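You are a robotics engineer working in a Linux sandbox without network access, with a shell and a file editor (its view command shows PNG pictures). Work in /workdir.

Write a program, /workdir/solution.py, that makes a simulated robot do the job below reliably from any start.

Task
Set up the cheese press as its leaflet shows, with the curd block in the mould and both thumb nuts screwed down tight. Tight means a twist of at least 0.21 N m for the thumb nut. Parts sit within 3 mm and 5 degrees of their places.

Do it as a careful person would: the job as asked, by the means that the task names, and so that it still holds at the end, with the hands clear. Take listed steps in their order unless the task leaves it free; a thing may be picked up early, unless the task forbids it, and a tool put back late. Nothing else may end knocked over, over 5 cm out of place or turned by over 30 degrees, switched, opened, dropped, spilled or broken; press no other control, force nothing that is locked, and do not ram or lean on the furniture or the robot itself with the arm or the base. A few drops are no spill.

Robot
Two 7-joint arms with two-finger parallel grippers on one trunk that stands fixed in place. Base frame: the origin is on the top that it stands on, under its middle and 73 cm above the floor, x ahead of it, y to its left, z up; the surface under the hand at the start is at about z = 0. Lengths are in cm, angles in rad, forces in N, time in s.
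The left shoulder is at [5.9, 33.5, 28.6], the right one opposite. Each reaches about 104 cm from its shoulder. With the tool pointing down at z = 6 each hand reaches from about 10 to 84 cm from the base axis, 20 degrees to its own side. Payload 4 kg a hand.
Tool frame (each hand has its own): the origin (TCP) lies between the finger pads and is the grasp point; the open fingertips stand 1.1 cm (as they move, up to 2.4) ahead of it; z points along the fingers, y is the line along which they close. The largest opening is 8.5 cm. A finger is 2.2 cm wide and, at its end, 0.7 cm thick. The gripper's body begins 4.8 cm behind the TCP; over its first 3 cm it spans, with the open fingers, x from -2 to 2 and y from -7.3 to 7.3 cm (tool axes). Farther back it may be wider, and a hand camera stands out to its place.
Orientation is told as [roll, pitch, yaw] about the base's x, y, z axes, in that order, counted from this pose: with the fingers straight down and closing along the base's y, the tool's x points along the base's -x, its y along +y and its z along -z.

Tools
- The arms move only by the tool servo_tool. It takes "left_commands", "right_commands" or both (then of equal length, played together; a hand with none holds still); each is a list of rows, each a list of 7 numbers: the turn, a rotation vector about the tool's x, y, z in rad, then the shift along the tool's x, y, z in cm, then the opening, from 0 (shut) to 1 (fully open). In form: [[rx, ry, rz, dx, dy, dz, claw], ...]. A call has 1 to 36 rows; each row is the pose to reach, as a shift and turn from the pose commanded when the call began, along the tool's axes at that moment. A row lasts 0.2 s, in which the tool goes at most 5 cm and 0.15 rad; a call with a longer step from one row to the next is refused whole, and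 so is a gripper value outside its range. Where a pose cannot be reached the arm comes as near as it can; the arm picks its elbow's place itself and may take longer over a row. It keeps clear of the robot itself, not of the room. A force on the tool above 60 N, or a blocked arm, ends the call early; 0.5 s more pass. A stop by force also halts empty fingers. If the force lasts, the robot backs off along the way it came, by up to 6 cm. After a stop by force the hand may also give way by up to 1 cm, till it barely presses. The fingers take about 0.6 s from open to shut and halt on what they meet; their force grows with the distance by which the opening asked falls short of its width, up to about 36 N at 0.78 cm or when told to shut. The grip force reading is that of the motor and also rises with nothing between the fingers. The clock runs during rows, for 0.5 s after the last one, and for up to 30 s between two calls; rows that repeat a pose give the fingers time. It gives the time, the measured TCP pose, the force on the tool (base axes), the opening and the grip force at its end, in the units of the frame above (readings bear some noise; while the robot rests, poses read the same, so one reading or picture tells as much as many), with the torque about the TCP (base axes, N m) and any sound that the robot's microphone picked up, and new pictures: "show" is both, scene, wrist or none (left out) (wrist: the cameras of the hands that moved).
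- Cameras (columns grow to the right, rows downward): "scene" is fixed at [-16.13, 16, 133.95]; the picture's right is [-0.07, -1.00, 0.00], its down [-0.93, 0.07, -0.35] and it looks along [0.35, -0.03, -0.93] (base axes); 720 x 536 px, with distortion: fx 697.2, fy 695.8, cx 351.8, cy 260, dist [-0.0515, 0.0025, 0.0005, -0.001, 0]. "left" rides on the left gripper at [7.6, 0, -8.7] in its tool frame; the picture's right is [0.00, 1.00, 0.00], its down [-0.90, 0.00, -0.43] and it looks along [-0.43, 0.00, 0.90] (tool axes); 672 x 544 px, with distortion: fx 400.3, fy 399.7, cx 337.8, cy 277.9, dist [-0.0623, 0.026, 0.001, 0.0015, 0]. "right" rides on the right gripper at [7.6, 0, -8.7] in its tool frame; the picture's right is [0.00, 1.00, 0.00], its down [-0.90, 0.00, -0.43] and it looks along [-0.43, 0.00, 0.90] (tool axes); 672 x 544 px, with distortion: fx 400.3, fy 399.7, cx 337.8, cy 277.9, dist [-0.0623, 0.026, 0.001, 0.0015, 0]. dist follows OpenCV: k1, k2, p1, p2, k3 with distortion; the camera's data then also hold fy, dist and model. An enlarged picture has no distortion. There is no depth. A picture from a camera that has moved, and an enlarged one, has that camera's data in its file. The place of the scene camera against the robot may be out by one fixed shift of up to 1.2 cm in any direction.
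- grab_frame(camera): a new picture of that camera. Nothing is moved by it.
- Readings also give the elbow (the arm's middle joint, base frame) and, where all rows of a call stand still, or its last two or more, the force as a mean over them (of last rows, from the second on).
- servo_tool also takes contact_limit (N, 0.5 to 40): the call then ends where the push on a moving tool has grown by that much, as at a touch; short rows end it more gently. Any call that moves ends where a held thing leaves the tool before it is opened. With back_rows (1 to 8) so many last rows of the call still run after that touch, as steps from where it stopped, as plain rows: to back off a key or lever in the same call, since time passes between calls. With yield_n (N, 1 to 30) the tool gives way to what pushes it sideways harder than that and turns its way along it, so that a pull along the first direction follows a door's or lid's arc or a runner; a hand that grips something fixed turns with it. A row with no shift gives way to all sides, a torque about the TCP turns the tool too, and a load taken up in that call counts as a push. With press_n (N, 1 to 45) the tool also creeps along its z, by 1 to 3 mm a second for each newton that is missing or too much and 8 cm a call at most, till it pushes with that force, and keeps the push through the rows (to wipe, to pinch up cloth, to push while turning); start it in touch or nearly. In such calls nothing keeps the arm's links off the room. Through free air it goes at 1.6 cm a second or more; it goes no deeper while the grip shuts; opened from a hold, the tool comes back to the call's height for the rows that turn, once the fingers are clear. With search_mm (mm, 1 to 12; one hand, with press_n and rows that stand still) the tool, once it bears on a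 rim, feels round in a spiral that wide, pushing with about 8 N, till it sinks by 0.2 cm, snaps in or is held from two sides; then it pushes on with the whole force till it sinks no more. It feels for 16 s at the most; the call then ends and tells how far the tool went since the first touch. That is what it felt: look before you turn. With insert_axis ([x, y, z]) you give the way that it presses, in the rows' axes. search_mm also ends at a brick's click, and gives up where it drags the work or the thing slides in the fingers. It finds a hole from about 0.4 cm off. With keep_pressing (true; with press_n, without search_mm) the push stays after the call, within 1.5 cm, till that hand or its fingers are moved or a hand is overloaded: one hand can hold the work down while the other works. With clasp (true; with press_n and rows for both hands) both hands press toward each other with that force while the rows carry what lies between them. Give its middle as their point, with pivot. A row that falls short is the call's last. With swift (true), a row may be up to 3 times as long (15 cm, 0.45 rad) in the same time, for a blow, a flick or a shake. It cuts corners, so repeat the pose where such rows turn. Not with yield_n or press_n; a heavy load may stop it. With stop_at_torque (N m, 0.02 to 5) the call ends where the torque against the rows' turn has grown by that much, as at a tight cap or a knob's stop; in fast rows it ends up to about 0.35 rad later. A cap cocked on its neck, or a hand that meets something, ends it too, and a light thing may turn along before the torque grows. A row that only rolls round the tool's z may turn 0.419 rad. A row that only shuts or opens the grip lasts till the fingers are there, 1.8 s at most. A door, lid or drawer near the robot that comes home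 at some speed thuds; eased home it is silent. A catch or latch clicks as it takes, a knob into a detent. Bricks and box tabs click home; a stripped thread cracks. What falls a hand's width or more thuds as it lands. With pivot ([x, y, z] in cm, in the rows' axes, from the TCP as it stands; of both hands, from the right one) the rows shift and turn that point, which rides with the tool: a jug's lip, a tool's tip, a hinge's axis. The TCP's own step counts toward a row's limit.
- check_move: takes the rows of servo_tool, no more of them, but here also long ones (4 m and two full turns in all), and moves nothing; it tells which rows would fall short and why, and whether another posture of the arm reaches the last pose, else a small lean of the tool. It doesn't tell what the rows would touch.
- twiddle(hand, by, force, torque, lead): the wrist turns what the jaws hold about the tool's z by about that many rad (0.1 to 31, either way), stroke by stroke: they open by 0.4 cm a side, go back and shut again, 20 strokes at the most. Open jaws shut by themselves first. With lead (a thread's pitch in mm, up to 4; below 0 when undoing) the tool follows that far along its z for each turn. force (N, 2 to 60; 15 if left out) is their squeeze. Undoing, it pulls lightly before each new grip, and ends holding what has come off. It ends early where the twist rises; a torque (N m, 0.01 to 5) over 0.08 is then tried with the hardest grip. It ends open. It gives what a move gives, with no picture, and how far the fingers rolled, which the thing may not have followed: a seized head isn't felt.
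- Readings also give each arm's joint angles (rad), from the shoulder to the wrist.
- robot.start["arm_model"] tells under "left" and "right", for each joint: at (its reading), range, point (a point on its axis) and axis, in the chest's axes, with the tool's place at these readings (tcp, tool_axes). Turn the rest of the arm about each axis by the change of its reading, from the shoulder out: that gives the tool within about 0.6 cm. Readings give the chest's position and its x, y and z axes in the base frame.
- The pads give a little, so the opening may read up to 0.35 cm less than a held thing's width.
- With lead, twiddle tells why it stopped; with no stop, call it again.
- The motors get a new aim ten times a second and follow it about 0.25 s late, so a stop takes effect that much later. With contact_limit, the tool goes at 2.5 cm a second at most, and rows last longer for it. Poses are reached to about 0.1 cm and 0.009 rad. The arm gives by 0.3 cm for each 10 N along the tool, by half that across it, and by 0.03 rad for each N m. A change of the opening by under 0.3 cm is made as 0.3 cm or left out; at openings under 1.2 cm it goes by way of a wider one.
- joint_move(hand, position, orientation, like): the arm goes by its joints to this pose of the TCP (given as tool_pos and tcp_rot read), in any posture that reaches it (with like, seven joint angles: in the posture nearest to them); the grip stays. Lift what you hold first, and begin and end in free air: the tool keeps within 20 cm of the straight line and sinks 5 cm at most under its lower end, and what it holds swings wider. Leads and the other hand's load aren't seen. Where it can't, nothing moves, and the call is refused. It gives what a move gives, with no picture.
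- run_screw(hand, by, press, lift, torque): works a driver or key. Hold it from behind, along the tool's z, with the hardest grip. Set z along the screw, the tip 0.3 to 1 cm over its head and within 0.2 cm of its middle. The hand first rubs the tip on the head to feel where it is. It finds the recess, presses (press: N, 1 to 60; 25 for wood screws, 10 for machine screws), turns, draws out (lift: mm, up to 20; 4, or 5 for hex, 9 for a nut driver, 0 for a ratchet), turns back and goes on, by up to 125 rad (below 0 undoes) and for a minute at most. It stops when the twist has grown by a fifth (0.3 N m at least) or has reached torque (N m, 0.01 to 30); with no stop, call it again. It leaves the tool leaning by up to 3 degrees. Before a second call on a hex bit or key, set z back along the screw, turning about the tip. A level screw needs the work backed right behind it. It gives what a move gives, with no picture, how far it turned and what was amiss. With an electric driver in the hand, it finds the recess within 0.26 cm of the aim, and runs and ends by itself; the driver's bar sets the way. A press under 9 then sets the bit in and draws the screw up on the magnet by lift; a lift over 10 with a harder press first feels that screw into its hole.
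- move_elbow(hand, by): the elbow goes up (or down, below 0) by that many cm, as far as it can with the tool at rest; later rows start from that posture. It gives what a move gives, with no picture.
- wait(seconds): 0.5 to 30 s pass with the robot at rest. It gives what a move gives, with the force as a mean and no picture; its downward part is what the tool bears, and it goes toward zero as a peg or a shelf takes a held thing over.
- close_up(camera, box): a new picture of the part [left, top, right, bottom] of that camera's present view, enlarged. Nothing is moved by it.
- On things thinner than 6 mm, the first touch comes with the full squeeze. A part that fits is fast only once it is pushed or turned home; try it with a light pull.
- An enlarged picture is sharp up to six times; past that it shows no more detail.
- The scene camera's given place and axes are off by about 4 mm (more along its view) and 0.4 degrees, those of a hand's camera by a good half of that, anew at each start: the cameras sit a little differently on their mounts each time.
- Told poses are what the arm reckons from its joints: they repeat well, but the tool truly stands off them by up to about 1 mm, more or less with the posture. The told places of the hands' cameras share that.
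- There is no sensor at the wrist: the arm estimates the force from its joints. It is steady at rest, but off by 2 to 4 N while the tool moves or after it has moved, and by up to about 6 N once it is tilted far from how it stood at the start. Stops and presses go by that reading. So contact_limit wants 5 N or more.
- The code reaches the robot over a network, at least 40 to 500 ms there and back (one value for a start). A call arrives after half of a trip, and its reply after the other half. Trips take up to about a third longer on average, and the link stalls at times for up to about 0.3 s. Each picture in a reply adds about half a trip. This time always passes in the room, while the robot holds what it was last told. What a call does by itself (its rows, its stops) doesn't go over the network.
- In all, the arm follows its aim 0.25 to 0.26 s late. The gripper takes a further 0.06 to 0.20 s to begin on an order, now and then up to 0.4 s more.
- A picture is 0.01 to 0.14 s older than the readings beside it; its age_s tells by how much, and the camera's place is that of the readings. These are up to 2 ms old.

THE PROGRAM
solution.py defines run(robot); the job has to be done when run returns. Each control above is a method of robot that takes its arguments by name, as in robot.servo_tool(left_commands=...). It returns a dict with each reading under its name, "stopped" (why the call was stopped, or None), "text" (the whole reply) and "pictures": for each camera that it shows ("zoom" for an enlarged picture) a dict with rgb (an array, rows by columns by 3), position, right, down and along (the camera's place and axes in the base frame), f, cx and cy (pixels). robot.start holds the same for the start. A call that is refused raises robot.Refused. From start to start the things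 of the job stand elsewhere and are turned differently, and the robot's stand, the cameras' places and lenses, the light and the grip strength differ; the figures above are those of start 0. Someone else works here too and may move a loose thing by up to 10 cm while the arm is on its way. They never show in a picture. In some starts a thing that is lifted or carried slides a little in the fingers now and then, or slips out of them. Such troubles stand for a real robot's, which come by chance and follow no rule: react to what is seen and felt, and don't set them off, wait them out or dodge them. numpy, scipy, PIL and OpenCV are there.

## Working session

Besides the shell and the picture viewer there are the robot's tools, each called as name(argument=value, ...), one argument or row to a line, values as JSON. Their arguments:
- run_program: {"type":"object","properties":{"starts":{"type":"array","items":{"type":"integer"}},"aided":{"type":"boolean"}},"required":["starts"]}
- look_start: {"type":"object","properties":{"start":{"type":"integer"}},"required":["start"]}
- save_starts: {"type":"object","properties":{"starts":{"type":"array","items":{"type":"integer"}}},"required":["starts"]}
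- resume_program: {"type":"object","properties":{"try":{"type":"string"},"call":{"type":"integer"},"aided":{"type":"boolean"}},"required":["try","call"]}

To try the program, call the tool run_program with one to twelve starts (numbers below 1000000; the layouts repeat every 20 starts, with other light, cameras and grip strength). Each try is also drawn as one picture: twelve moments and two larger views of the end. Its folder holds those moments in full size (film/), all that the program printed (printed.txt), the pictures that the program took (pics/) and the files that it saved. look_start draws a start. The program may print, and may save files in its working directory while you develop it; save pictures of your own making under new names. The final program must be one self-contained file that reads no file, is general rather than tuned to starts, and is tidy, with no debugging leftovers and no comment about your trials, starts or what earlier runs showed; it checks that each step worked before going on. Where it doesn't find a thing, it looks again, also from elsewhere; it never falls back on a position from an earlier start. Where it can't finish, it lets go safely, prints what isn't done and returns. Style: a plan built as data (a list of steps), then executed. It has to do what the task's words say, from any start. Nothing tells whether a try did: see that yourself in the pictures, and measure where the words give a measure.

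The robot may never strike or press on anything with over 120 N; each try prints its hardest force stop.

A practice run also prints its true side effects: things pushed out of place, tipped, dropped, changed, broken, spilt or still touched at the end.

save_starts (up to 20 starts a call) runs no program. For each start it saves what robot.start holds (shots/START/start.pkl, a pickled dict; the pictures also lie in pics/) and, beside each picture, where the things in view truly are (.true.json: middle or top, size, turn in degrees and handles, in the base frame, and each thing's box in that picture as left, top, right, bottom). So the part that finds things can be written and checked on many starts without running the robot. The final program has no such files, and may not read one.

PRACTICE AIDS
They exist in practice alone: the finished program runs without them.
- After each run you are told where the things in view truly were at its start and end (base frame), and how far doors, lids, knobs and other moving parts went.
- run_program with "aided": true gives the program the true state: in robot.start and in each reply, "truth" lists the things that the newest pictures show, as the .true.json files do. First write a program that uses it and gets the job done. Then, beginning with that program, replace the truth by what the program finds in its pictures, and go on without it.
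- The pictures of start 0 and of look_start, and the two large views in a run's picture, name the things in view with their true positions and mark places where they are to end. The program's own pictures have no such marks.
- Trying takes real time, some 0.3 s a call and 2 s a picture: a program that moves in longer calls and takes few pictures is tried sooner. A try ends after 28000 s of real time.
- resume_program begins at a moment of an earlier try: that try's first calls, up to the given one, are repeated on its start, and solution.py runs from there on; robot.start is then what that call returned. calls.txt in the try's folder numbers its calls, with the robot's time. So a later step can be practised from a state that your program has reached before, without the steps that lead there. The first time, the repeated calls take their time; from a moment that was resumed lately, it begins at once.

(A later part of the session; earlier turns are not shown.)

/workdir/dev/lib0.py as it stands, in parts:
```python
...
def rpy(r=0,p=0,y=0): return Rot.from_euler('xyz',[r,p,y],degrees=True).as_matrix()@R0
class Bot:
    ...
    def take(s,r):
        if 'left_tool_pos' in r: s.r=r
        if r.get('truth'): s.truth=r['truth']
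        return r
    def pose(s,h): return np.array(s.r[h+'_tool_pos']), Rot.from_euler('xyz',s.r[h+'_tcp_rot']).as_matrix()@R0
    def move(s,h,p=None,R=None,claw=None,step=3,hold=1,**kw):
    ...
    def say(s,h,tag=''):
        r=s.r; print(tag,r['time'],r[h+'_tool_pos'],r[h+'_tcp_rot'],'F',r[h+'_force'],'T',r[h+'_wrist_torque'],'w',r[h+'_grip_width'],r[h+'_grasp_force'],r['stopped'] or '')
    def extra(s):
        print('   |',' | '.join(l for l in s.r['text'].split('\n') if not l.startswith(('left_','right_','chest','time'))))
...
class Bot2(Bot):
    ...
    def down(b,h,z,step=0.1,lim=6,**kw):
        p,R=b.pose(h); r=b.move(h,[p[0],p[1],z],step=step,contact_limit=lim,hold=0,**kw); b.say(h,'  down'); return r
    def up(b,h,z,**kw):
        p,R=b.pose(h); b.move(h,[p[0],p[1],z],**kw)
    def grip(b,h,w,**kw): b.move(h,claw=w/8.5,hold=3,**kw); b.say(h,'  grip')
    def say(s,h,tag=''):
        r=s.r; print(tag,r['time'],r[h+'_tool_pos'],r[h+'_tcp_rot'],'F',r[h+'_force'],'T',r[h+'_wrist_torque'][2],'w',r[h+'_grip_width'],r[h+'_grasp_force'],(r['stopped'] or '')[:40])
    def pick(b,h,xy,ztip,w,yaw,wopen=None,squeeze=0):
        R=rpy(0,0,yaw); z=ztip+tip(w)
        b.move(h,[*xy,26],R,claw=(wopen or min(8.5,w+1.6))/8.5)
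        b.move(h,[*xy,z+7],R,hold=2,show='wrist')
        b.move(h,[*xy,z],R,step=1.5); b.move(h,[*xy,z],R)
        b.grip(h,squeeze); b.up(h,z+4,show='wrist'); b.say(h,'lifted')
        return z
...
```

resume_program(
  try="runs/007_start18",
  call=93,
  aided=true,
)

```text
start 18: the program ran to its end; ended at 434 s after 68 calls; force stops 0; side effects: none; picture: runs/009_start18/film.png
truly, at the start (base frame, cm): whey dish middle [47.3, 38.8, 1.9], turned 78.0 degrees; draining stand middle [30.5, 46.8, 2.2], turned -5.0 degrees; cheese mould middle [47.9, 3.8, 3.8], turned -69.0 degrees; curd block middle [53.0, -13.5, 3.0], turned -4.0 degrees; mould lid middle [37.1, 0.4, 2.4], turned -54.0 degrees; pressing block middle [46.2, -11.0, 3.0], turned -105.0 degrees; cross bar middle [25.5, 19.0, 3.0], turned -90.0 degrees; spacer collar middle [26.1, 6.1, 1.6], turned 35.0 degrees; spacer collar middle [29.5, -1.5, 1.6], turned -90.0 degrees; thumb nut middle [24.2, -1.0, 1.8], turned -90.0 degrees; thumb nut middle [19.3, -16.9, 0.8], turned 121.0 degrees; lid middle [66.5, 61.0, 16.7], turned -90.0 degrees; lid middle [66.5, -23.0, 16.7], turned -90.0 degrees; glass storage jar middle [66.5, 61.0, 8.2], turned -90.0 degrees; teal t-shirt middle [38.8, -26.1, 3.2], its own corners (two of the hem, then the upper outer ends) [[30.9, -26.5, 0.1], [38.1, -25.7, 0.1], [43.7, -35.9, 0.1], [33.3, -18.4, 0.1]], the middle of its top edge [47.2, -28.3, 0.5], 20% lying open; glass storage jar middle [66.5, -23.0, 8.2], turned -90.0 degrees
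truly, at the end (base frame, cm): whey dish middle [41.2, 8.8, 4.9], turned 79.0 degrees; draining stand middle [41.2, 8.7, 5.6], turned -17.0 degrees; cheese mould middle [30.9, 11.9, 4.0], turned -1.0 degrees; curd block middle [41.4, 8.1, 6.9], turned -29.0 degrees; mould lid middle [44.1, 11.5, 8.5], turned -65.0 degrees; pressing block middle [53.0, 22.2, 2.9], turned 67.0 degrees; cross bar middle [41.2, 8.8, 10.7], turned -89.0 degrees; spacer collar middle [41.0, 16.0, 12.7], turned 3.0 degrees; spacer collar middle [41.4, 1.6, 11.6], turned -123.0 degrees; thumb nut middle [41.4, 1.6, 18.5], turned -98.0 degrees; thumb nut middle [40.6, 26.3, 1.8], turned 52.0 degrees; teal t-shirt middle [38.8, -26.1, 3.2], its own corners (two of the hem, then the upper outer ends) [[30.9, -26.5, 0.1], [38.1, -25.7, 0.1], [43.7, -35.9, 0.1], [33.3, -18.4, 0.1]], the middle of its top edge [47.2, -28.3, 0.5], 20% lying open; red napkin middle [36.5, 69.8, 1.7], its own corners [[34.4, 80.2, 0.1], [27.2, 68.5, 0.5], [35.6, 55.4, 2.6], [46.7, 75.4, 0.1]], 35% lying open; lid middle [66.5, -38.0, 16.7], turned -90.0 degrees; lid middle [66.5, 61.0, 16.7], turned -90.0 degrees; glass storage jar middle [66.5, -23.0, 8.2], turned -90.0 degrees
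.83, 18.24] [-0.004, -0.002, -0.352] F [-1.4, -1.2, 1.7] T 0.09 w 3.45 0.1 
  grip 256.8 [26.09, 6.04, 3.66] [0.0, -0.001, 0.784] F [-0.2, 0.0, 1.4] T -0.09 w 2.37 32.6 
lifted 258.0 [26.06, 6.13, 7.57] [-0.002, -0.001, 0.784] F [-2.2, -0.9, -1.7] T -0.19 w 2.37 33.0 
  down 270.4 [40.43, 26.22, 21.07] [0.0, 0.0, 0.784] F [0.2, 0.8, -1.8] T -0.11 w 2.37 32.3 
     [([40.5, 19.1, 15.3], -90.0, 1), ([40.4, 26.2, 19.0], 34.0, 0), ([40.5, 11.9, 16.6], -89.0, 1)]
  down 276.9 [40.5, 26.19, 18.29] [-0.002, 0.0, 0.784] F [-0.9, 0.8, 1.5] T -0.13 w 2.37 32.5 
     [([40.5, 19.0, 15.4], -90.0, 5), ([40.5, 26.2, 16.3], 34.0, 0), ([40.5, 11.9, 17.4], -89.0, 5)]
  grip 278.6 [40.43, 26.28, 18.2] [-0.002, 0.0, 0.784] F [0.5, 0.9, 1.0] T -0.16 w 3.45 0.1 
  grip 292.4 [24.21, -0.95, 3.69] [-0.003, 0.002, -0.352] F [0.0, 0.1, 1.6] T 0.01 w 3.15 32.5 
lifted 293.6 [24.21, -0.96, 7.8] [-0.003, 0.002, -0.352] F [-1.0, -0.8, -0.2] T 0.09 w 3.15 32.3 
  down 308.8 [40.51, 11.78, 20.6] [0.0, 0.0, -0.352] F [0.6, 0.1, 1.5] T 0.04 w 3.13 31.9 stopped in row 32 (right hand): the forc
     [([40.5, 18.9, 15.3], -90.0, 0), ([40.5, 11.8, 18.8], -92.0, 0)]
tw 331.5 [40.51, 11.75, 20.46] [-0.005, -0.004, 2.798] F [-0.5, -0.6, 0.1] T -0.03 w 4.71 0.1 
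   | fingers rolled: 6.283 | strokes: 3
     [([40.5, 18.9, 15.3], -90.0, 0), ([40.5, 11.8, 18.6], -92.0, 0)]
tw 365.6 [40.5, 11.74, 20.36] [-0.012, -0.007, 2.791] F [-0.4, 0.4, 2.0] T 0.04 w 4.71 0.0 
   | fingers rolled: 6.283 | strokes: 4
     [([40.5, 18.9, 15.3], -90.0, 0), ([40.5, 11.8, 18.5], -93.0, 0)]
  grip 386.2 [19.26, -16.94, 2.83] [-0.007, -0.002, 0.354] F [-0.1, -1.1, 0.1] T -0.38 w 3.13 32.4 
lifted 387.4 [19.3, -16.89, 6.72] [0.0, -0.007, 0.355] F [-0.6, 0.3, -3.8] T -0.11 w 3.13 32.9 
  down 404.1 [40.54, 26.21, 20.78] [0.0, -0.002, 0.785] F [-0.1, 0.9, -1.9] T -0.14 w 3.13 32.7 
     [([41.2, 8.8, 10.7], -89.0, 8), ([41.4, 1.6, 18.5], -98.0, 0), ([40.6, 26.3, 18.7], 146.0, 0)]
tw 425.1 [40.65, 26.23, 20.48] [0.003, 0.0, 2.007] F [-0.3, -0.8, -1.6] T -0.27 w 0.0 24.3 the grip shut on nothing
   | heard: thud | fingers rolled: 1.92 | strokes: 2 | stopped: the grip shut on nothing
     [([41.2, 8.8, 10.7], -89.0, 8), ([41.4, 1.6, 18.5], -98.0, 0)]
tw 428.4 [40.66, 26.23, 20.48] [0.001, 0.0, 2.007] F [-0.4, -0.8, -1.6] T -0.28 w 0.0 23.7 the jaws are shut, and hold nothing
   | fingers rolled: 0.0 | strokes: 0 | stopped: the jaws are shut, and hold nothing
     [([41.2, 8.8, 10.7], -89.0, 8), ([41.4, 1.6, 18.5], -98.0, 0)]
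```

```bash
cd /workdir; grep -n twiddle runs/009_start18/calls.txt; cat dev/lib0.py > solution.py; cat >> solution.py <<'E'
def run(robot):
    b=Bot2(robot); B=np.array([40.5,19])
    def mv(h,p,R): b.move(h,p,R); b.move(h,p,R)
    def tr(n): print('    ',[(t['centre'],t['yaw'],t['tilt']) for t in b.truth if t['name'] in (n,'cross bar','cheese press base','curd block') and t['centre'][2]>5])
    def tw(h,by,**kw):
        b.take(robot.twiddle(hand=h,by=by,**kw)); b.say(h,'tw'); b.extra(); b.claw[h]=4.7/8.5
        b.take(robot.grab_frame(camera='scene')); b.take(robot.grab_frame(camera=h)); tr('thumb nut')
    h='right'; tw(h,12.56,force=15,lead=1.5)
    b.up(h,28,show='wrist'); b.move(h,(35,-30,30),rpy(0,0,-20))
    h='left'
    z=b.pick(h,(19.3,-16.9),0.4,3.2,20); R=rpy(0,0,45); dz=z; rod=B+[0,7.2]
    b.up(h,28); b.move(h,[*rod,28],R); b.move(h,[*rod,23+dz],R,show='wrist'); mv(h,[*rod,20.2+dz],R)
    b.down(h,17.6+dz,0.08,show='wrist'); tr('thumb nut')
    tw(h,25,force=15,lead=1.5)
    tw(h,25,force=15,lead=1.5)
    tw(h,10,force=15,lead=1.5,torque=0.3)
E
```

```text
138:138 331.5 s twiddle
140:140 365.6 s twiddle
156:156 425.1 s twiddle
158:158 428.4 s twiddle
```

resume_program(
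  try="runs/009_start18",
  call=140,
  aided=true,
)

```text
start 18: the program ran to its end; ended at 646 s after 26 calls; force stops 0; side effects: none; picture: runs/010_start18/film.png
truly, at the start (base frame, cm): whey dish middle [47.3, 38.8, 1.9], turned 78.0 degrees; draining stand middle [30.5, 46.8, 2.2], turned -5.0 degrees; cheese mould middle [47.9, 3.8, 3.8], turned -69.0 degrees; curd block middle [53.0, -13.5, 3.0], turned -4.0 degrees; mould lid middle [37.1, 0.4, 2.4], turned -54.0 degrees; pressing block middle [46.2, -11.0, 3.0], turned -105.0 degrees; cross bar middle [25.5, 19.0, 3.0], turned -90.0 degrees; spacer collar middle [26.1, 6.1, 1.6], turned 35.0 degrees; spacer collar middle [29.5, -1.5, 1.6], turned -90.0 degrees; thumb nut middle [24.2, -1.0, 1.8], turned -90.0 degrees; thumb nut middle [19.3, -16.9, 0.8], turned 121.0 degrees; lid middle [66.5, 61.0, 16.7], turned -90.0 degrees; lid middle [66.5, -23.0, 16.7], turned -90.0 degrees; glass storage jar middle [66.5, 61.0, 8.2], turned -90.0 degrees; teal t-shirt middle [38.8, -26.1, 3.2], its own corners (two of the hem, then the upper outer ends) [[30.9, -26.5, 0.1], [38.1, -25.7, 0.1], [43.7, -35.9, 0.1], [33.3, -18.4, 0.1]], the middle of its top edge [47.2, -28.3, 0.5], 20% lying open; glass storage jar middle [66.5, -23.0, 8.2], turned -90.0 degrees
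truly, at the end (base frame, cm): whey dish middle [40.4, 19.0, 4.9], turned 78.0 degrees; draining stand middle [40.5, 19.0, 5.6], turned -20.0 degrees; cheese mould middle [31.2, 12.0, 4.0], turned 0.0 degrees; curd block middle [40.5, 19.0, 6.9], turned -29.0 degrees; mould lid middle [40.5, 19.0, 10.3], turned -79.0 degrees; pressing block middle [40.5, 18.9, 12.5], turned -130.0 degrees; cross bar middle [40.5, 18.9, 15.3], turned -90.0 degrees; spacer collar middle [40.4, 26.2, 16.7], turned 34.0 degrees; spacer collar middle [40.5, 11.8, 16.7], turned -92.0 degrees; thumb nut middle [40.5, 11.8, 18.3], turned -94.0 degrees; thumb nut middle [40.5, 26.2, 18.0], turned -173.0 degrees; cheese press base middle [40.5, 19.0, 10.3], turned -90.0 degrees; blue work board middle [37.0, 19.0, 1.1], turned -90.0 degrees; teal t-shirt middle [38.8, -26.1, 3.2], its own corners (two of the hem, then the upper outer ends) [[30.9, -26.5, 0.1], [38.1, -25.7, 0.1], [43.7, -35.9, 0.1], [33.3, -18.4, 0.1]], the middle of its top edge [47.2, -28.3, 0.5], 20% lying open; cheese press leaflet middle [64.9, 18.7, 13.3], turned -91.0 degrees; lid middle [66.5, -23.0, 16.7], turned -90.0 degrees
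tw 426.9 [40.45, 11.75, 20.03] [-0.012, -0.004, 2.796] F [0.0, -0.6, 1.8] T 0.02 w 4.71 0.0 
   | fingers rolled: 12.566 | strokes: 6
     [([40.5, 19.0, 6.9], -29.0, 0), ([40.5, 18.9, 15.3], -90.0, 0), ([40.5, 11.8, 18.3], -94.0, 0), ([40.5, 19.0, 10.3], -90.0, 0)]
  grip 446.6 [19.27, -16.92, 2.79] [0.0, 0.002, 0.342] F [-2.3, 0.3, -0.8] T -0.03 w 3.13 32.6 
lifted 447.8 [19.27, -16.95, 6.74] [0.0, 0.002, 0.342] F [1.0, -1.3, -1.6] T -0.27 w 3.13 32.6 
  down 465.0 [40.53, 26.2, 20.76] [-0.002, 0.004, 0.782] F [-0.4, 0.0, -1.4] T -0.15 w 3.13 32.3 stopped in row 33 (left hand): the force
     [([40.5, 19.0, 6.9], -29.0, 0), ([40.5, 18.9, 15.3], -90.0, 0), ([40.5, 11.8, 18.3], -94.0, 0), ([40.5, 26.2, 18.8], 148.0, 0), ([40.5, 19.0, 10.3], -90.0, 0)]
tw 527.8 [40.51, 26.13, 20.53] [0.012, -0.007, -1.136] F [-3.0, 0.0, -0.4] T -0.18 w 4.71 0.0 
   | fingers rolled: 14.486 | strokes: 6
     [([40.5, 19.0, 6.9], -29.0, 0), ([40.5, 18.9, 15.3], -90.0, 0), ([40.5, 11.8, 18.3], -94.0, 0), ([40.5, 26.2, 18.5], 40.0, 0), ([40.5, 19.0, 10.3], -90.0, 0)]
tw 588.0 [40.51, 26.2, 20.28] [-0.001, -0.012, -1.143] F [-0.1, -1.4, -1.2] T -0.04 w 4.71 0.0 
   | fingers rolled: 12.566 | strokes: 5
     [([40.5, 19.0, 6.9], -29.0, 0), ([40.5, 18.9, 15.3], -90.0, 0), ([40.5, 11.8, 18.3], -94.0, 0), ([40.5, 26.2, 18.2], 40.0, 0), ([40.5, 19.0, 10.3], -90.0, 0)]
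tw 645.7 [40.54, 26.26, 20.13] [-0.023, 0.011, 1.43] F [-1.4, -0.2, -0.5] T -0.12 w 4.71 0.0 
   | fingers rolled: 10.001 | strokes: 5
     [([40.5, 19.0, 6.9], -29.0, 0), ([40.5, 18.9, 15.3], -90.0, 0), ([40.5, 11.8, 18.3], -94.0, 0), ([40.5, 26.2, 18.0], -173.0, 0), ([40.5, 19.0, 10.3], -90.0, 0)]
```

```bash
cd /workdir; tail -3 runs/010_start18/calls.txt; cat dev/lib0.py > solution.py; cat >> solution.py <<'E'
def run(robot):
    b=Bot2(robot); B=np.array([40.5,19])
    def tr(n): print('    ',[(t['centre'],t['yaw'],t['tilt']) for t in b.truth if t['name'] in (n,'cross bar','cheese press base','curd block') and t['centre'][2]>5])
    def tw(h,by,**kw):
        b.take(robot.twiddle(hand=h,by=by,**kw)); b.say(h,'tw'); b.extra(); b.claw[h]=4.7/8.5
        b.take(robot.grab_frame(camera=h)); tr('thumb nut')
    h='left'; b.claw[h]=4.7/8.5
    tw(h,10,force=15,lead=1.25,torque=0.3)
    b.up(h,28,show='wrist'); b.move(h,(35,50,30),rpy(0,0,60))
    h='right'; rod=B-[0,7.2]
    b.move(h,[*rod,28],rpy(0,0,-20),claw=4.7/8.5); b.move(h,[*rod,20.1],rpy(0,0,-20)); b.move(h,[*rod,20.1],rpy(0,0,-20))
    tw(h,15,force=15,lead=1.25,torque=0.3)
    tw(h,3,force=15,lead=1.25,torque=0.3)
    b.grip(h,0); b.say(h)
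    for k in range(6):
        b.take(robot.servo_tool(right_commands=[[0,0,0.006*(i+1),0,0,0,0] for i in range(2)])); b.say(h)
    b.grip(h,4.7); b.up(h,28,show='both'); tr('thumb nut')
E
```

```text
164 645.7 s twiddle
165 645.9 s grab_frame
166 646.0 s grab_frame
```

resume_program(
  try="runs/010_start18",
  call=166,
  aided=true,
)

```text
start 18: the program ran to its end; ended at 786 s after 20 calls; force stops 0; side effects: none; picture: runs/011_start18/film.png
truly, at the start (base frame, cm): whey dish middle [47.3, 38.8, 1.9], turned 78.0 degrees; draining stand middle [30.5, 46.8, 2.2], turned -5.0 degrees; cheese mould middle [47.9, 3.8, 3.8], turned -69.0 degrees; curd block middle [53.0, -13.5, 3.0], turned -4.0 degrees; mould lid middle [37.1, 0.4, 2.4], turned -54.0 degrees; pressing block middle [46.2, -11.0, 3.0], turned -105.0 degrees; cross bar middle [25.5, 19.0, 3.0], turned -90.0 degrees; spacer collar middle [26.1, 6.1, 1.6], turned 35.0 degrees; spacer collar middle [29.5, -1.5, 1.6], turned -90.0 degrees; thumb nut middle [24.2, -1.0, 1.8], turned -90.0 degrees; thumb nut middle [19.3, -16.9, 0.8], turned 121.0 degrees; lid middle [66.5, 61.0, 16.7], turned -90.0 degrees; lid middle [66.5, -23.0, 16.7], turned -90.0 degrees; glass storage jar middle [66.5, 61.0, 8.2], turned -90.0 degrees; teal t-shirt middle [38.8, -26.1, 3.2], its own corners (two of the hem, then the upper outer ends) [[30.9, -26.5, 0.1], [38.1, -25.7, 0.1], [43.7, -35.9, 0.1], [33.3, -18.4, 0.1]], the middle of its top edge [47.2, -28.3, 0.5], 20% lying open; glass storage jar middle [66.5, -23.0, 8.2], turned -90.0 degrees
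truly, at the end (base frame, cm): whey dish middle [40.4, 19.0, 4.8], turned 77.0 degrees; draining stand middle [40.5, 19.0, 5.5], turned -20.0 degrees; cheese mould middle [31.2, 12.0, 4.0], turned 0.0 degrees; curd block middle [40.5, 19.0, 6.8], turned -30.0 degrees; mould lid middle [40.5, 19.0, 10.2], turned -79.0 degrees; pressing block middle [40.5, 19.0, 12.4], turned -131.0 degrees; cross bar middle [40.4, 19.0, 15.2], turned -91.0 degrees; spacer collar middle [40.5, 26.2, 16.5], turned 34.0 degrees; spacer collar middle [40.4, 11.9, 16.8], turned -92.0 degrees; thumb nut middle [40.5, 11.8, 18.2], turned -32.0 degrees; thumb nut middle [40.5, 26.2, 17.8], turned -54.0 degrees; cheese press base middle [40.5, 19.0, 10.3], turned -90.0 degrees; blue work board middle [37.0, 19.0, 1.1], turned -90.0 degrees; cheese press leaflet middle [64.9, 18.7, 13.3], turned -91.0 degrees; red napkin middle [36.5, 69.8, 1.7], its own corners [[34.4, 80.2, 0.1], [27.2, 68.5, 0.5], [35.6, 55.4, 2.6], [46.7, 75.4, 0.1]], 35% lying open; lid middle [66.5, 61.0, 16.7], turned -90.0 degrees
tw 717.3 [40.52, 26.29, 19.96] [-0.022, 0.009, 1.328] F [-1.6, 0.6, -2.6] T -0.11 w 4.71 0.0 the twist at the wrist rose to the torqu
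   | fingers rolled: 9.512 | strokes: 7 | stopped: the twist at the wrist rose to the torque asked for
     [([40.5, 19.0, 6.9], -29.0, 0), ([40.5, 19.0, 15.3], -90.0, 2), ([40.5, 11.8, 18.3], -94.0, 0), ([40.5, 26.2, 17.8], -57.0, 0), ([40.5, 19.0, 10.3], -90.0, 0)]
tw 762.2 [40.47, 11.85, 20.0] [0.009, 0.003, -2.292] F [-0.7, 0.4, 1.9] T -0.03 w 4.71 0.0 the twist at the wrist rose to the torqu
   | fingers rolled: 5.079 | strokes: 4 | stopped: the twist at the wrist rose to the torque asked for
     [([40.5, 19.0, 6.8], -29.0, 0), ([40.4, 19.0, 15.2], -90.0, 1), ([40.5, 11.8, 18.2], -25.0, 0), ([40.5, 26.2, 17.8], -55.0, 0), ([40.5, 19.0, 10.3], -90.0, 0)]
tw 774.2 [40.46, 11.83, 19.97] [0.007, 0.004, -2.344] F [-0.3, 0.0, 3.3] T -0.07 w 4.71 0.1 the twist at the wrist rose to the torqu
   | fingers rolled: 0.017 | strokes: 2 | stopped: the twist at the wrist rose to the torque asked for
     [([40.5, 19.0, 6.8], -29.0, 0), ([40.4, 19.0, 15.2], -90.0, 1), ([40.5, 11.8, 18.2], -28.0, 0), ([40.5, 26.2, 17.8], -54.0, 0), ([40.5, 19.0, 10.3], -90.0, 0)]
  grip 776.3 [40.45, 11.83, 19.97] [0.007, 0.004, -2.344] F [-0.4, -0.1, 3.7] T -0.04 w 3.08 31.9 
 776.3 [40.45, 11.83, 19.97] [0.007, 0.004, -2.344] F [-0.4, -0.1, 3.7] T -0.04 w 3.08 31.9 
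 777.3 [40.45, 11.83, 19.97] [0.006, 0.004, -2.348] F [-0.1, -0.1, 3.7] T 0.07 w 3.08 32.8 
 778.3 [40.45, 11.83, 19.97] [0.007, 0.003, -2.355] F [0.0, -0.1, 3.5] T 0.11 w 3.08 32.3 
 779.3 [40.45, 11.83, 19.97] [0.007, 0.003, -2.37] F [0.4, -0.1, 2.5] T 0.25 w 3.08 32.9 
 780.3 [40.45, 11.83, 19.97] [0.005, 0.004, -2.381] F [0.2, -0.6, 2.9] T 0.29 w 3.08 32.9 
 781.4 [40.45, 11.83, 19.97] [0.005, 0.003, -2.392] F [0.4, -0.5, 2.1] T 0.26 w 3.08 32.3 
 782.4 [40.45, 11.83, 19.97] [0.007, 0.003, -2.402] F [0.1, -0.1, 2.1] T 0.24 w 3.08 33.1 
  grip 784.2 [40.45, 11.83, 19.96] [0.007, 0.003, -2.41] F [0.0, 0.1, 2.5] T -0.07 w 4.71 0.1 
     [([40.5, 19.0, 6.8], -30.0, 0), ([40.4, 19.0, 15.2], -91.0, 1), ([40.5, 11.8, 18.2], -32.0, 0), ([40.5, 26.2, 17.8], -54.0, 0), ([40.5, 19.0, 10.3], -90.0, 0)]
```

```bash
mkdir -p /workdir/src && cd /workdir && cat > src/a_head.py <<'E'
"""Set up the cheese press: stack its parts in the leaflet's order and tighten both thumb nuts.

Lengths are in cm, angles in rad. The parts are found by fitting their shapes to the pictures of
the hand cameras. PLAN, at the end of the file, lists the steps; run() works through it.
"""
from dataclasses import dataclass, field, replace

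import cv2
import numpy as np
from scipy.spatial.transform import Rotation

UP = np.array([0.0, 0.0, 1.0])
TOOL_DOWN = np.diag([-1.0, 1.0, -1.0])


class Trouble(Exception):
    """A step did not work out."""


# ------------------------------------------------------------------------------------- geometry

def vec(*values):
    return np.array(values, float)


def norm(v):
    return np.linalg.norm(v, axis=-1)


def unit(v):
    return v / np.maximum(norm(v), 1e-9)[..., None]


def wrap(angle):
    return (angle + np.pi) % (2 * np.pi) - np.pi


def turn(rotvec):
    return Rotation.from_rotvec(rotvec).as_matrix()


def turn_between(a, b):
    """The shortest turn that takes direction a to direction b, as a rotation vector."""
    axis = np.cross(a, b)
    if norm(axis) < 1e-6 and a @ b < 0:
        axis = np.cross(a, vec(0.6, 0.8, 0))
    return unit(axis) * np.arccos(np.clip(a @ b, -1, 1))


@dataclass(frozen=True)
class Pose:
    pos: np.ndarray
    rot: np.ndarray = field(default_factory=lambda: np.eye(3))

    def __matmul__(self, other):
        return Pose(self.out(other.pos), self.rot @ other.rot)

    def inverse(self):
        return Pose(-self.pos @ self.rot, self.rot.T)

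    def out(self, points):
        return points @ self.rot.T + self.pos

    def into(self, points):
        return (points - self.pos) @ self.rot

    def shifted(self, by):
        return Pose(self.pos + by, self.rot)

    def at_height(self, z):
        return Pose(vec(*self.pos[:2], z), self.rot)

    def nudged(self, step):
        return Pose(self.pos + step[:3], turn(step[3:]) @ self.rot)

    @property
    def axis(self):
        return self.rot[:, 2]

    @property
    def tilt(self):
        return np.arccos(np.clip(self.rot[2, 2], -1, 1))

    @property
    def yaw(self):
        return np.arctan2(self.rot[1, 0], self.rot[0, 0])


def level(pos, yaw=0.0):
    return Pose(np.array(pos, float), turn(UP * yaw))

E
cat > src/b_shapes.py <<'E'

# --------------------------------------------------------------------------------------- shapes

@dataclass(frozen=True)
class Tube:
    """A hollow or full cylinder that stands along z."""
    inner: float
    outer: float
    low: float
    high: float
    x: float = 0.0
    y: float = 0.0

    def distance(self, points):
        radius = np.hypot(points[..., 0] - self.x, points[..., 1] - self.y)
        across = np.maximum(radius - self.outer, self.inner - radius if self.inner else -np.inf)
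        along = np.maximum(points[..., 2] - self.high, self.low - points[..., 2])
        return np.hypot(np.maximum(across, 0), np.maximum(along, 0)) + np.minimum(np.maximum(across, along), 0)

    def hides(self, points, eye, margin):
        ray = eye - points
        rise = np.where(np.abs(ray[:, 2]) < 1e-9, 1e-9, ray[:, 2])
        ends = (vec(self.low - margin, self.high + margin)[:, None] - points[:, 2]) / rise
        first, last = np.maximum(ends.min(0), 0), np.minimum(ends.max(0), 1)
        start, flat = points[:, :2] - (self.x, self.y), ray[:, :2]
        nearest = np.clip(-(start * flat).sum(1) / np.maximum((flat ** 2).sum(1), 1e-9), first, last)
        radii = [norm(start + flat * t[:, None]) for t in (nearest, first, last)]
        return (first < last) & (radii[0] < self.outer + margin) & (np.maximum(*radii[1:]) > self.inner - margin)

    def outline(self, eye, spacing):
        """Points and tangents of the rims, and of the sides as seen from the eye."""
        for radius in filter(None, (self.inner, self.outer)):
            angles = np.linspace(0, 2 * np.pi, max(12, int(2 * np.pi * radius / spacing)), endpoint=False)
            ring = np.c_[np.cos(angles), np.sin(angles), 0 * angles]
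            for z in (self.low, self.high):
                yield ring * radius + (self.x, self.y, z), np.cross(UP, ring)
        sight = eye[:2] - (self.x, self.y)
        if norm(sight) > self.outer:
            heights = np.arange(self.low + spacing, self.high - spacing / 2, spacing)
            for side in (-1, 1):
                angle = np.arctan2(sight[1], sight[0]) + side * np.arccos(self.outer / norm(sight))
                foot = vec(self.x + self.outer * np.cos(angle), self.y + self.outer * np.sin(angle), 0)
                yield foot + heights[:, None] * UP, np.tile(UP, (len(heights), 1))

    def skin(self, spacing):
        """Points all over the surface."""
        spots = [(r, z) for z in (self.low, self.high) for r in spread(self.inner, self.outer, spacing)]
        spots += [(r, z) for r in filter(None, (self.inner, self.outer)) for z in spread(self.low, self.high, spacing)]
        return np.array([(self.x + r * np.cos(a), self.y + r * np.sin(a), z)
                         for r, z in spots for a in spread(0, 2 * np.pi, spacing / r)])


@dataclass(frozen=True)
class Box:
    low: tuple
    high: tuple

    def distance(self, points):
        gap = np.maximum(points - self.high, self.low - points)
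        return norm(np.maximum(gap, 0)) + np.minimum(gap.max(-1), 0)

    def hides(self, points, eye, margin):
        ray = np.where(np.abs(eye - points) < 1e-9, 1e-9, eye - points)
        ends = (np.array([vec(*self.low) - margin, vec(*self.high) + margin])[:, None] - points) / ray
        return np.maximum(ends.min(0).max(1), 0) < np.minimum(ends.max(0).min(1), 1)

    def grid(self, spacing, free):
        ticks = [spread(self.low[k], self.high[k], spacing) if k in free else (self.low[k], self.high[k])
                 for k in range(3)]
        return np.stack(np.meshgrid(*ticks), -1).reshape(-1, 3)

    def outline(self, eye, spacing):
        for k in range(3):
            points = self.grid(spacing, [k])
            yield points, np.tile(np.eye(3)[k], (len(points), 1))

    def skin(self, spacing):
        return np.vstack([self.grid(spacing, free) for free in ((0, 1), (1, 2), (0, 2))])


def spread(low, high, spacing):
    """The middles of equal pieces of a stretch, about so far apart."""
    count = max(1, round((high - low) / spacing))
    return low + (np.arange(count) + 0.5) * (high - low) / count


@dataclass(frozen=True)
class Body:
    """Solids at a pose. Marks are further edges that show on the solids, such as holes."""
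    solids: tuple
    pose: Pose
    marks: tuple = ()

    def at(self, pose):
        return replace(self, pose=pose)

    def distance(self, points):
        local = self.pose.into(points)
        return np.min([solid.distance(local) for solid in self.solids], 0)

    def hides(self, points, eye, margin):
        local, eye = self.pose.into(points), self.pose.into(eye)
        return np.any([solid.hides(local, eye, margin) for solid in self.solids], 0)

    def outline(self, eye, spacing):
        pieces = [piece for solid in self.solids + self.marks for piece in solid.outline(self.pose.into(eye), spacing)]
        points, tangents = (np.vstack(part) for part in zip(*pieces))
        points, tangents = self.pose.out(points), tangents @ self.pose.rot.T
        seen = ~self.hides(points, eye, -0.02)
        return points[seen], tangents[seen]

    def skin(self, spacing):
        return self.pose.out(np.vstack([solid.skin(spacing) for solid in self.solids]))

E
cat > src/c_view.py <<'E'

# --------------------------------------------------------------------------------------- vision

class View:
    """A picture with its camera, and the bodies that stand in its way."""

    def __init__(self, picture, screens=()):
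        self.image = cv2.GaussianBlur(np.asarray(picture["rgb"], np.float32), (0, 0), 0.8)
        axes = np.array([picture[name] for name in ("right", "down", "along")], float).T
        self.told = self.camera = Pose(vec(*picture["position"]), Rotation.from_matrix(axes).as_matrix())
        self.focal = vec(picture["f"], picture.get("fy", picture["f"]))
        self.middle = vec(picture["cx"], picture["cy"])
        self.lens = vec(*picture.get("dist", (0, 0, 0, 0, 0)))
        self.screens = list(screens)

    def project(self, points, camera=None):
        local = (camera or self.camera).into(points)
        x, y = np.clip(local[..., :2] / np.maximum(local[..., 2:], 1e-3), -1.5, 1.5).T
        k1, k2, p1, p2, k3 = self.lens
        r2 = x * x + y * y
        gain = 1 + r2 * (k1 + r2 * (k2 + r2 * k3))
        bent = np.array([x * gain + 2 * p1 * x * y + p2 * (r2 + 2 * x * x),
                         y * gain + 2 * p2 * x * y + p1 * (r2 + 2 * y * y)]).T
        return bent * self.focal + self.middle

    def scale(self, point):
        """Pixels per cm at a point."""
        return self.focal[0] / max(self.camera.into(point)[2], 1.0)

    def sees(self, points, others=()):
        pixels = self.project(points)
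        seen = np.all((pixels > 4) & (pixels < vec(*self.image.shape[1::-1]) - 5), -1)
        for body in [*self.screens, *others]:
            if seen.any():
                seen[seen] = ~body.hides(points[seen], self.camera.pos, 0.08)
        return seen

    def colours(self, pixels):
        maps = np.asarray(pixels, np.float32).reshape(len(pixels), -1, 2)
        return cv2.remap(self.image, maps, None, cv2.INTER_LINEAR,
                         borderMode=cv2.BORDER_REPLICATE).reshape(*pixels.shape[:-1], 3)


@dataclass
class Edges:
    """Points of a body's outline, and where a view shows an edge near each of them."""
    view: View
    points: np.ndarray
    found: np.ndarray
    normals: np.ndarray
    weights: np.ndarray

    def misfit(self, pose, camera=None):
        """In pixels, with the body at that pose."""
        return ((self.view.project(pose.out(self.points), camera) - self.found) * self.normals).sum(1)


def find_edges(view, body, reach, others=(), spacing=None):
    """Search across the body's outline for the likeliest edge within reach (pixels)."""
    spacing = spacing or float(np.clip(5 / view.scale(body.pose.pos), 0.1, 0.6))
    points, tangents = body.outline(view.camera.pos, spacing)
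    seen = view.sees(points, others)
    points, tangents = points[seen], tangents[seen]
    if not len(points):
        return Edges(view, points, points[:, :2], points[:, :2], points[:, 0])
    pixels = view.project(points)
    along = unit(view.project(points + 0.01 * tangents) - pixels)
    normals = along[:, ::-1] * (1, -1)
    steps = np.arange(-np.ceil(reach) - 2, np.ceil(reach) + 3)
    line = pixels[:, None] + steps[:, None] * normals[:, None]
    profile = np.mean([view.colours(line + k * along[:, None]) for k in (-1.5, 0, 1.5)], 0)
    slope = norm(profile[:, 2:] - profile[:, :-2])
    before, peak, after = slope[:, :-2], slope[:, 1:-1], slope[:, 2:]
    strength = np.tanh(np.maximum(peak - 1.5, 0) / (0.12 * profile.mean((1, 2))[:, None] + 8))
    merit = strength * (peak >= before) * (peak >= after) * np.exp(-0.7 * (steps[2:-2] / reach) ** 2)
    best = np.arange(len(points)), merit.argmax(1)
    shift = 0.5 * (after - before)[best] / np.maximum((2 * peak - before - after)[best], 1e-6)
    found = pixels + (steps[2:-2][best[1]] + np.clip(shift, -0.5, 0.5))[:, None] * normals
    return Edges(view, body.pose.into(points), found, normals, strength[best] * (merit[best] > 0))


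def robust_step(misfit, weights, width, prior, pull):
    """The change of the unknowns that best removes misfit(change), outliers aside.

    prior is the leeway of each unknown, and pull the change that the prior asks for.
    """
    now = misfit(0 * prior)
    slopes = np.array([(misfit(1e-4 * row) - now) / 1e-4 for row in np.eye(len(prior))]).T
    step = 0 * prior
    for _ in range(5):
        trust = 0.25 * weights / (1 + ((now + slopes @ step) / width) ** 2) ** 2
        step = np.linalg.solve(slopes.T @ (slopes * trust[:, None]) + np.diag(prior ** -2.0),
                               pull / prior ** 2 - slopes.T @ (trust * now))
    return step


def fit(body, views, leeway, reach=0.5, others=()):
    """Move the body until its outline lies on the edges in the views.

    leeway tells how far it may shift and turn (base axes), reach how far off it may be at first.
    Gives the moved body and the share of its visible outline that the pictures bear out.
    """
    moved, leeway = np.zeros(6), vec(*leeway)
    for share in (1, 0.7, 0.45, 0.3, 0.2, 0.1, 0.1):
        reaches = [max(2.0, share * reach * view.scale(body.pose.pos)) for view in views]
        edges = [find_edges(view, body, px, others) for view, px in zip(views, reaches)]
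        weights = np.concatenate([e.weights for e in edges])
        if len(weights) < 12:
            return body, 0.0
        widths = np.concatenate([np.full(len(e.weights), 0.6 * px) for e, px in zip(edges, reaches)])
        step = robust_step(lambda change: np.concatenate([e.misfit(body.pose.nudged(change)) for e in edges]),
                           weights, widths, leeway, -moved)
        moved, body = moved + step, body.at(body.pose.nudged(step))
    near = np.concatenate([np.abs(e.misfit(body.pose)) < max(1.0, 0.04 * e.view.scale(body.pose.pos)) for e in edges])
    return body, float(np.mean(near * np.minimum(2 * weights, 1)))

E
cat > dev/common.py <<'E'
import sys,json,glob,os,pickle,numpy as np,cv2
from PIL import Image
def loadsrc(names=None):
    g={}
    import types
    m=types.ModuleType('sol'); sys.modules['sol']=m
    src=''.join(open(f).read() for f in sorted(glob.glob('/workdir/src/*.py')) if names is None or os.path.basename(f)[0] in names)
    open('/tmp/sol_all.py','w').write(src)
    exec(compile(src,'/tmp/sol_all.py','exec'),m.__dict__); return m
def pic(path):
    path=path.replace('.png','')
    d=json.load(open(path+'.json')); d['rgb']=np.array(Image.open(path+'.png').convert('RGB')); return d
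def overlay(view,bodies,others=(),k=1,col=(255,0,0),img=None,sp=None):
    im=cv2.resize(np.clip(view.image,0,255).astype(np.uint8),None,fx=k,fy=k,interpolation=cv2.INTER_CUBIC) if img is None else img
    for b in bodies:
        p,t=b.outline(view.camera.pos,sp or 6/view.scale(b.pose.pos)/k)
        if not len(p): continue
        p=p[view.sees(p,others)]
        for u in view.project(p): cv2.circle(im,(int(round(((u[0]+.5)*k-.5)*16)),int(round(((u[1]+.5)*k-.5)*16))),14,col,-1,cv2.LINE_AA,4)
    return im
def sheet(ims,out,cols,w,rot=False):
    ims=[cv2.resize(i,(w,int(w*i.shape[0]/i.shape[1])),interpolation=cv2.INTER_AREA) for i in ims]
    h=max(i.shape[0] for i in ims); M=np.zeros((h*((len(ims)+cols-1)//cols),w*cols,3),np.uint8)
    for k,i in enumerate(ims):
        if rot: i=i[::-1,::-1]
        M[k//cols*h:k//cols*h+i.shape[0],k%cols*w:k%cols*w+w]=i
    Image.fromarray(M).save(out)
E
cat > dev/dims.py <<'E'
from common import *
S=loadsrc('abc'); globals().update(S.__dict__)
T=Tube
shapes={
'dish':((T(4.7,5,.4,1.8),T(0,5,0,.4)),(46.8,36.3,1),(6,9)),
'stand':((T(0,4.55,0,.5),T(3.3,3.65,.5,2.4)),(25.3,31.6,1),(14,16)),
'mould':((T(2.8,3.1,0,5.6),),(45.5,-1.5,1),(20,23)),
'curd':((T(0,2.6,.25,3.75),T(0,2.35,0,4)),(40.2,-13.9,1),(25,27)),
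'lid':((T(0,2.7,0,.6),T(0,1,.6,2.65),T(0,.85,2.65,2.8)),(36.5,-1.5,1),(30,32)),
'collar':((T(.47,1.2,0,1.2),),(29.5,-6.5,1),(39,42)),
'nut':((T(.42,1.55,.3,1.5),T(.42,.8,0,.3)),(17.3,-6.8,0),(44,47)),
'block':((T(0,1.9,1.2,3.85),T(1.1,1.9,0,1.2),T(0,1.75,3.85,4)),None,(35,37)),
}
ims=[]
for n,(sol,p,ids) in shapes.items():
    for i in ids:
        v=View(pic(f'/workdir/runs/004_start0/pics/{i:03d}_zoom'))
        if p is None:
            a=vec(np.cos(-.24),np.sin(-.24),0); pose=Pose(vec(57.5,-15.8,1.9)-2*a,turn(turn_between(UP,a)))
        else: pose=level(p)
        b,q=fit(Body(sol,pose),[v],(1,1,.1,.003,.003,.3 if p is None else .001),0.6)
        b,q=fit(b,[v],(1,1,.1,.003,.003,.3 if p is None else .001),0.2)
        print(n,np.round(b.pose.pos-pose.pos,2),round(q,2))
        ims.append(overlay(v,[b],sp=0.15)[60:,60:-60])
sheet(ims[1::2],'/workdir/dev/a.png',4,490,True)
E
cd dev; python3 dims.py
```

```text
dish [-0.03  0.01 -0.32] 0.78
dish [ 0.11  0.07 -0.28] 0.88
stand [-0.01  0.02 -0.41] 0.66
stand [ 0.08  0.1  -0.33] 0.79
mould [-0.22 -0.09 -0.03] 0.86
mould [-0.12 -0.07 -0.09] 0.78
curd [-0.2  -0.06 -0.05] 0.79
curd [-0.1  -0.11 -0.13] 0.78
lid [-0.12 -0.07 -0.07] 0.92
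lid [ 0.01 -0.09 -0.04] 0.79
collar [-0.17 -0.07  0.  ] 0.97
collar [-0.05 -0.1  -0.08] 0.89
nut [-0.31 -0.11  0.48] 0.9
nut [-0.26 -0.06  0.15] 0.85
block [-0.3  -0.11  0.06] 0.89
block [-0.18 -0.11 -0.15] 0.84
```

View /workdir/dev/a.png

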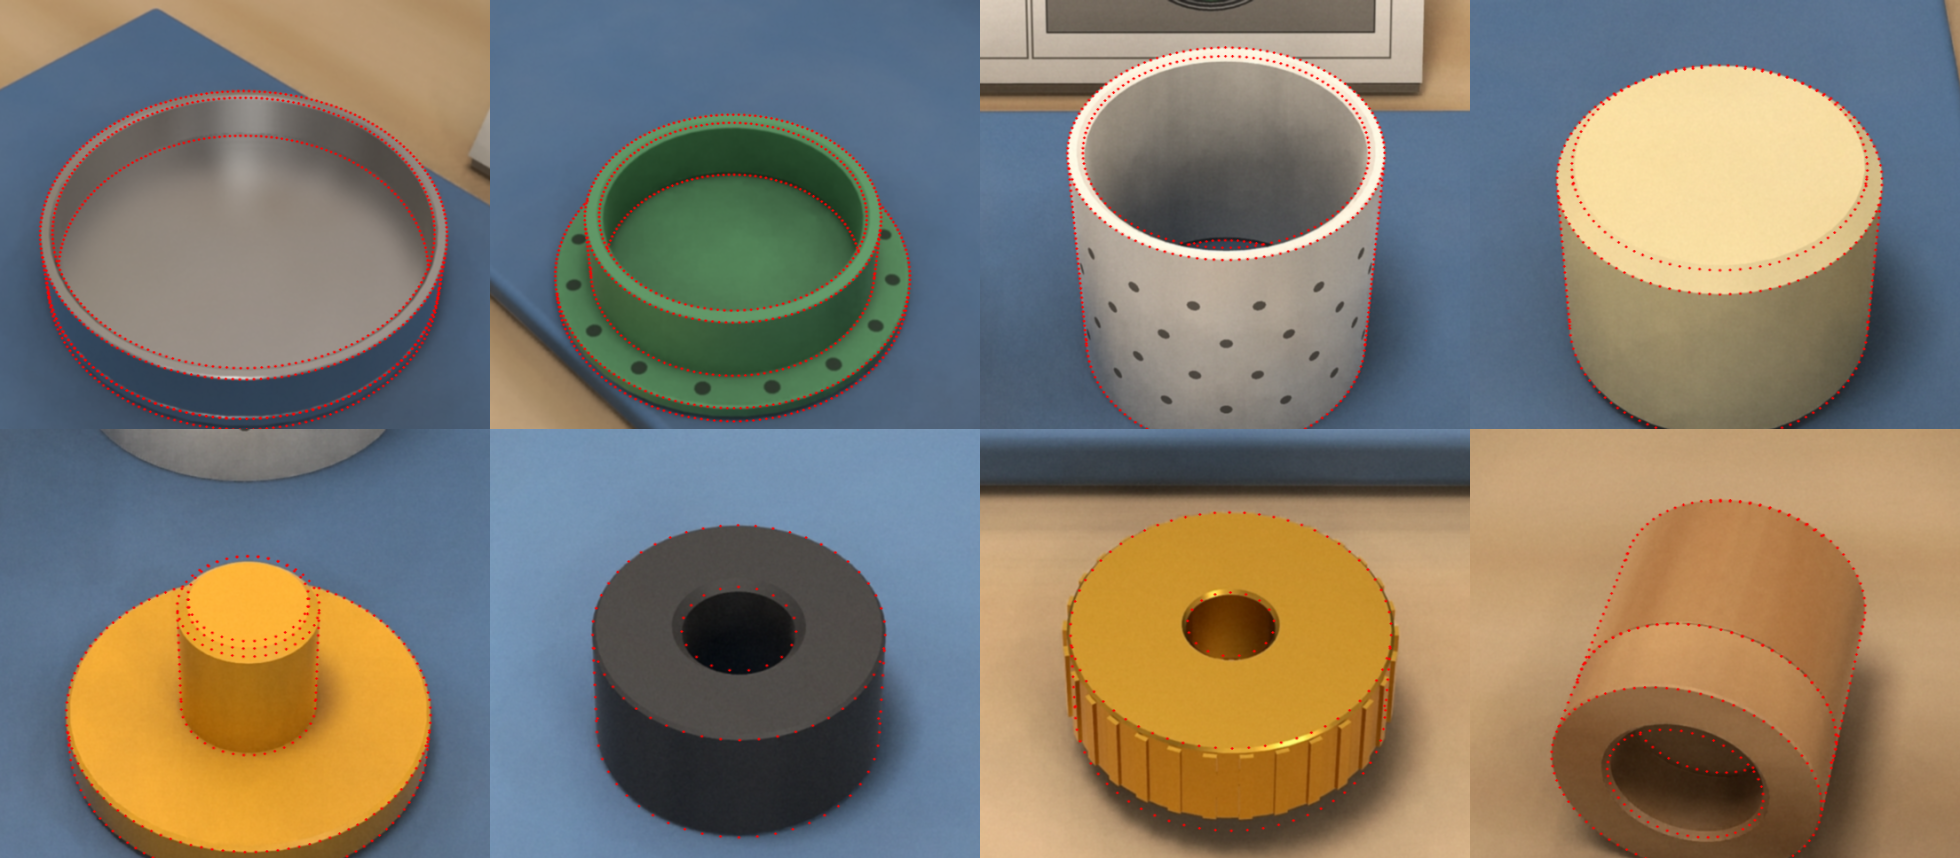

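```bash
cd /workdir && cat >> src/c_view.py <<'E'

def calibrate(body, views, mount):
    """Find both a level body and the camera's true seat from several views of one hand camera.

    mount is the seat against the told one, as a shift and turn in the camera's axes.
    """
    leeway, moved = vec(2, 2, 0.1, 1e-4, 1e-4, 0.2, 0.25, 0.25, 0.25, 0.005, 0.005, 0.005), np.r_[np.zeros(6), mount]
    for reach in (0.8, 0.6, 0.4, 0.3, 0.2, 0.1, 0.08, 0.08):
        for view in views:
            view.seat(moved[6:])
        reaches = [max(2.0, reach * view.scale(body.pose.pos)) for view in views]
        edges = [find_edges(view, body, px) for view, px in zip(views, reaches)]

        def misfit(change):
            seat = Pose(np.zeros(3)).nudged(moved[6:] + change[6:])
            return np.concatenate([e.misfit(body.pose.nudged(change[:6]), e.view.told @ seat) for e in edges])

        widths = np.concatenate([np.full(len(e.weights), 0.6 * px) for e, px in zip(edges, reaches)])
        step = robust_step(misfit, 0.3 * np.concatenate([e.weights for e in edges]), widths, leeway, -moved)
        moved, body = moved + step, body.at(body.pose.nudged(step[:6]))
    for view in views:
        view.seat(moved[6:])
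    return body, moved[6:]

E
python3 - <<'E'
s=open('/workdir/src/c_view.py').read()
s=s.replace('''    def project(self, points, camera=None):''','''    def seat(self, mount):
        self.camera = self.told @ Pose(np.zeros(3)).nudged(mount)
        return self

    def project(self, points, camera=None):''')
open('/workdir/src/c_view.py','w').write(s)
E
cat > dev/dims2.py <<'E'
from common import *
from scipy.optimize import minimize
S=loadsrc('abc'); globals().update(S.__dict__)
T=Tube
def base(d):
    hx,hy,z0,pin,pr,ph,ry,rr,top,zt=d
    return (Box((-hx,-hy,z0),(hx,hy,zt)),)+tuple(T(0,pr,3,3+ph,a*pin,b*pin) for a in(-1,1) for b in(-1,1))+tuple(T(0,rr,3.5,top,0,a*ry) for a in(-1,1))
d=np.array([6.25,9.25,0,3.8,.25,.6,7.2,.4,18.5,3])
D='/workdir/runs/004_start0/pics/'
files=[D+f for f in('053_right','057_right','060_right','054_zoom','058_zoom','061_zoom','055_zoom','059_zoom','062_zoom','050_right','010_right'.replace('010','019'),'022_right','029_right')]
views=[View(pic(f)) for f in files if os.path.exists(f+'.png')]; print(len(views))
b=Body(base(d),level((40.5,14,1))); m=np.zeros(6)
def score(b,views):
    s=0
    for v in views:
        p,t=b.outline(v.camera.pos,0.15); k=v.sees(p); p,t=p[k],t[k]
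        if len(p)<5: continue
        u=v.project(p); n=unit(v.project(p+.01*t)-u)[:,::-1]*(1,-1)
        s+=np.sum(np.tanh(norm(v.colours(u+1.5*n)-v.colours(u-1.5*n))/60)-0.2)
    return s
for it in range(3):
    b,m=calibrate(b,views,m); print(b.pose.pos.round(3),np.degrees(b.pose.yaw).round(2),m[:3].round(3),np.degrees(m[3:]).round(2))
    for k in range(len(d)):
        c=d[k]+np.arange(-.2,.21,.02)*(3 if k==2 else 1); sc=[score(Body(base(np.r_[d[:k],x,d[k+1:]]),b.pose),views[3:9]) if x>0.05 or k==2 else -1e9 for x in c]; d[k]=c[np.argmax(sc)]
    print(d.round(2)); b=Body(base(d),b.pose)
sheet([overlay(v,[b],sp=.2) for v in views[3:9]],'/workdir/dev/a.png',3,620,True)
np.save('/workdir/dev/m0.npy',m)
E
cd dev; python3 dims2.py
```

```text
9
[40.44  13.931  0.857] -0.21 [ 0.066 -0.007  0.05 ] [-0.24 -0.1  -0.01]
[ 6.17  9.17  0.18  3.84  0.33  0.76  7.2   0.4  18.52  3.  ]
[40.447 13.94   0.856] -0.1 [-0.003  0.064  0.106] [-0.09  0.06 -0.02]
[ 6.19  9.19  0.48  3.84  0.27  0.84  7.2   0.4  18.5   2.98]
[40.456 13.962  0.885] -0.11 [0.052 0.062 0.09 ] [-0.13 -0.    0.02]
[ 6.19  9.21  0.48  3.84  0.27  0.84  7.2   0.4  18.5   2.98]
```

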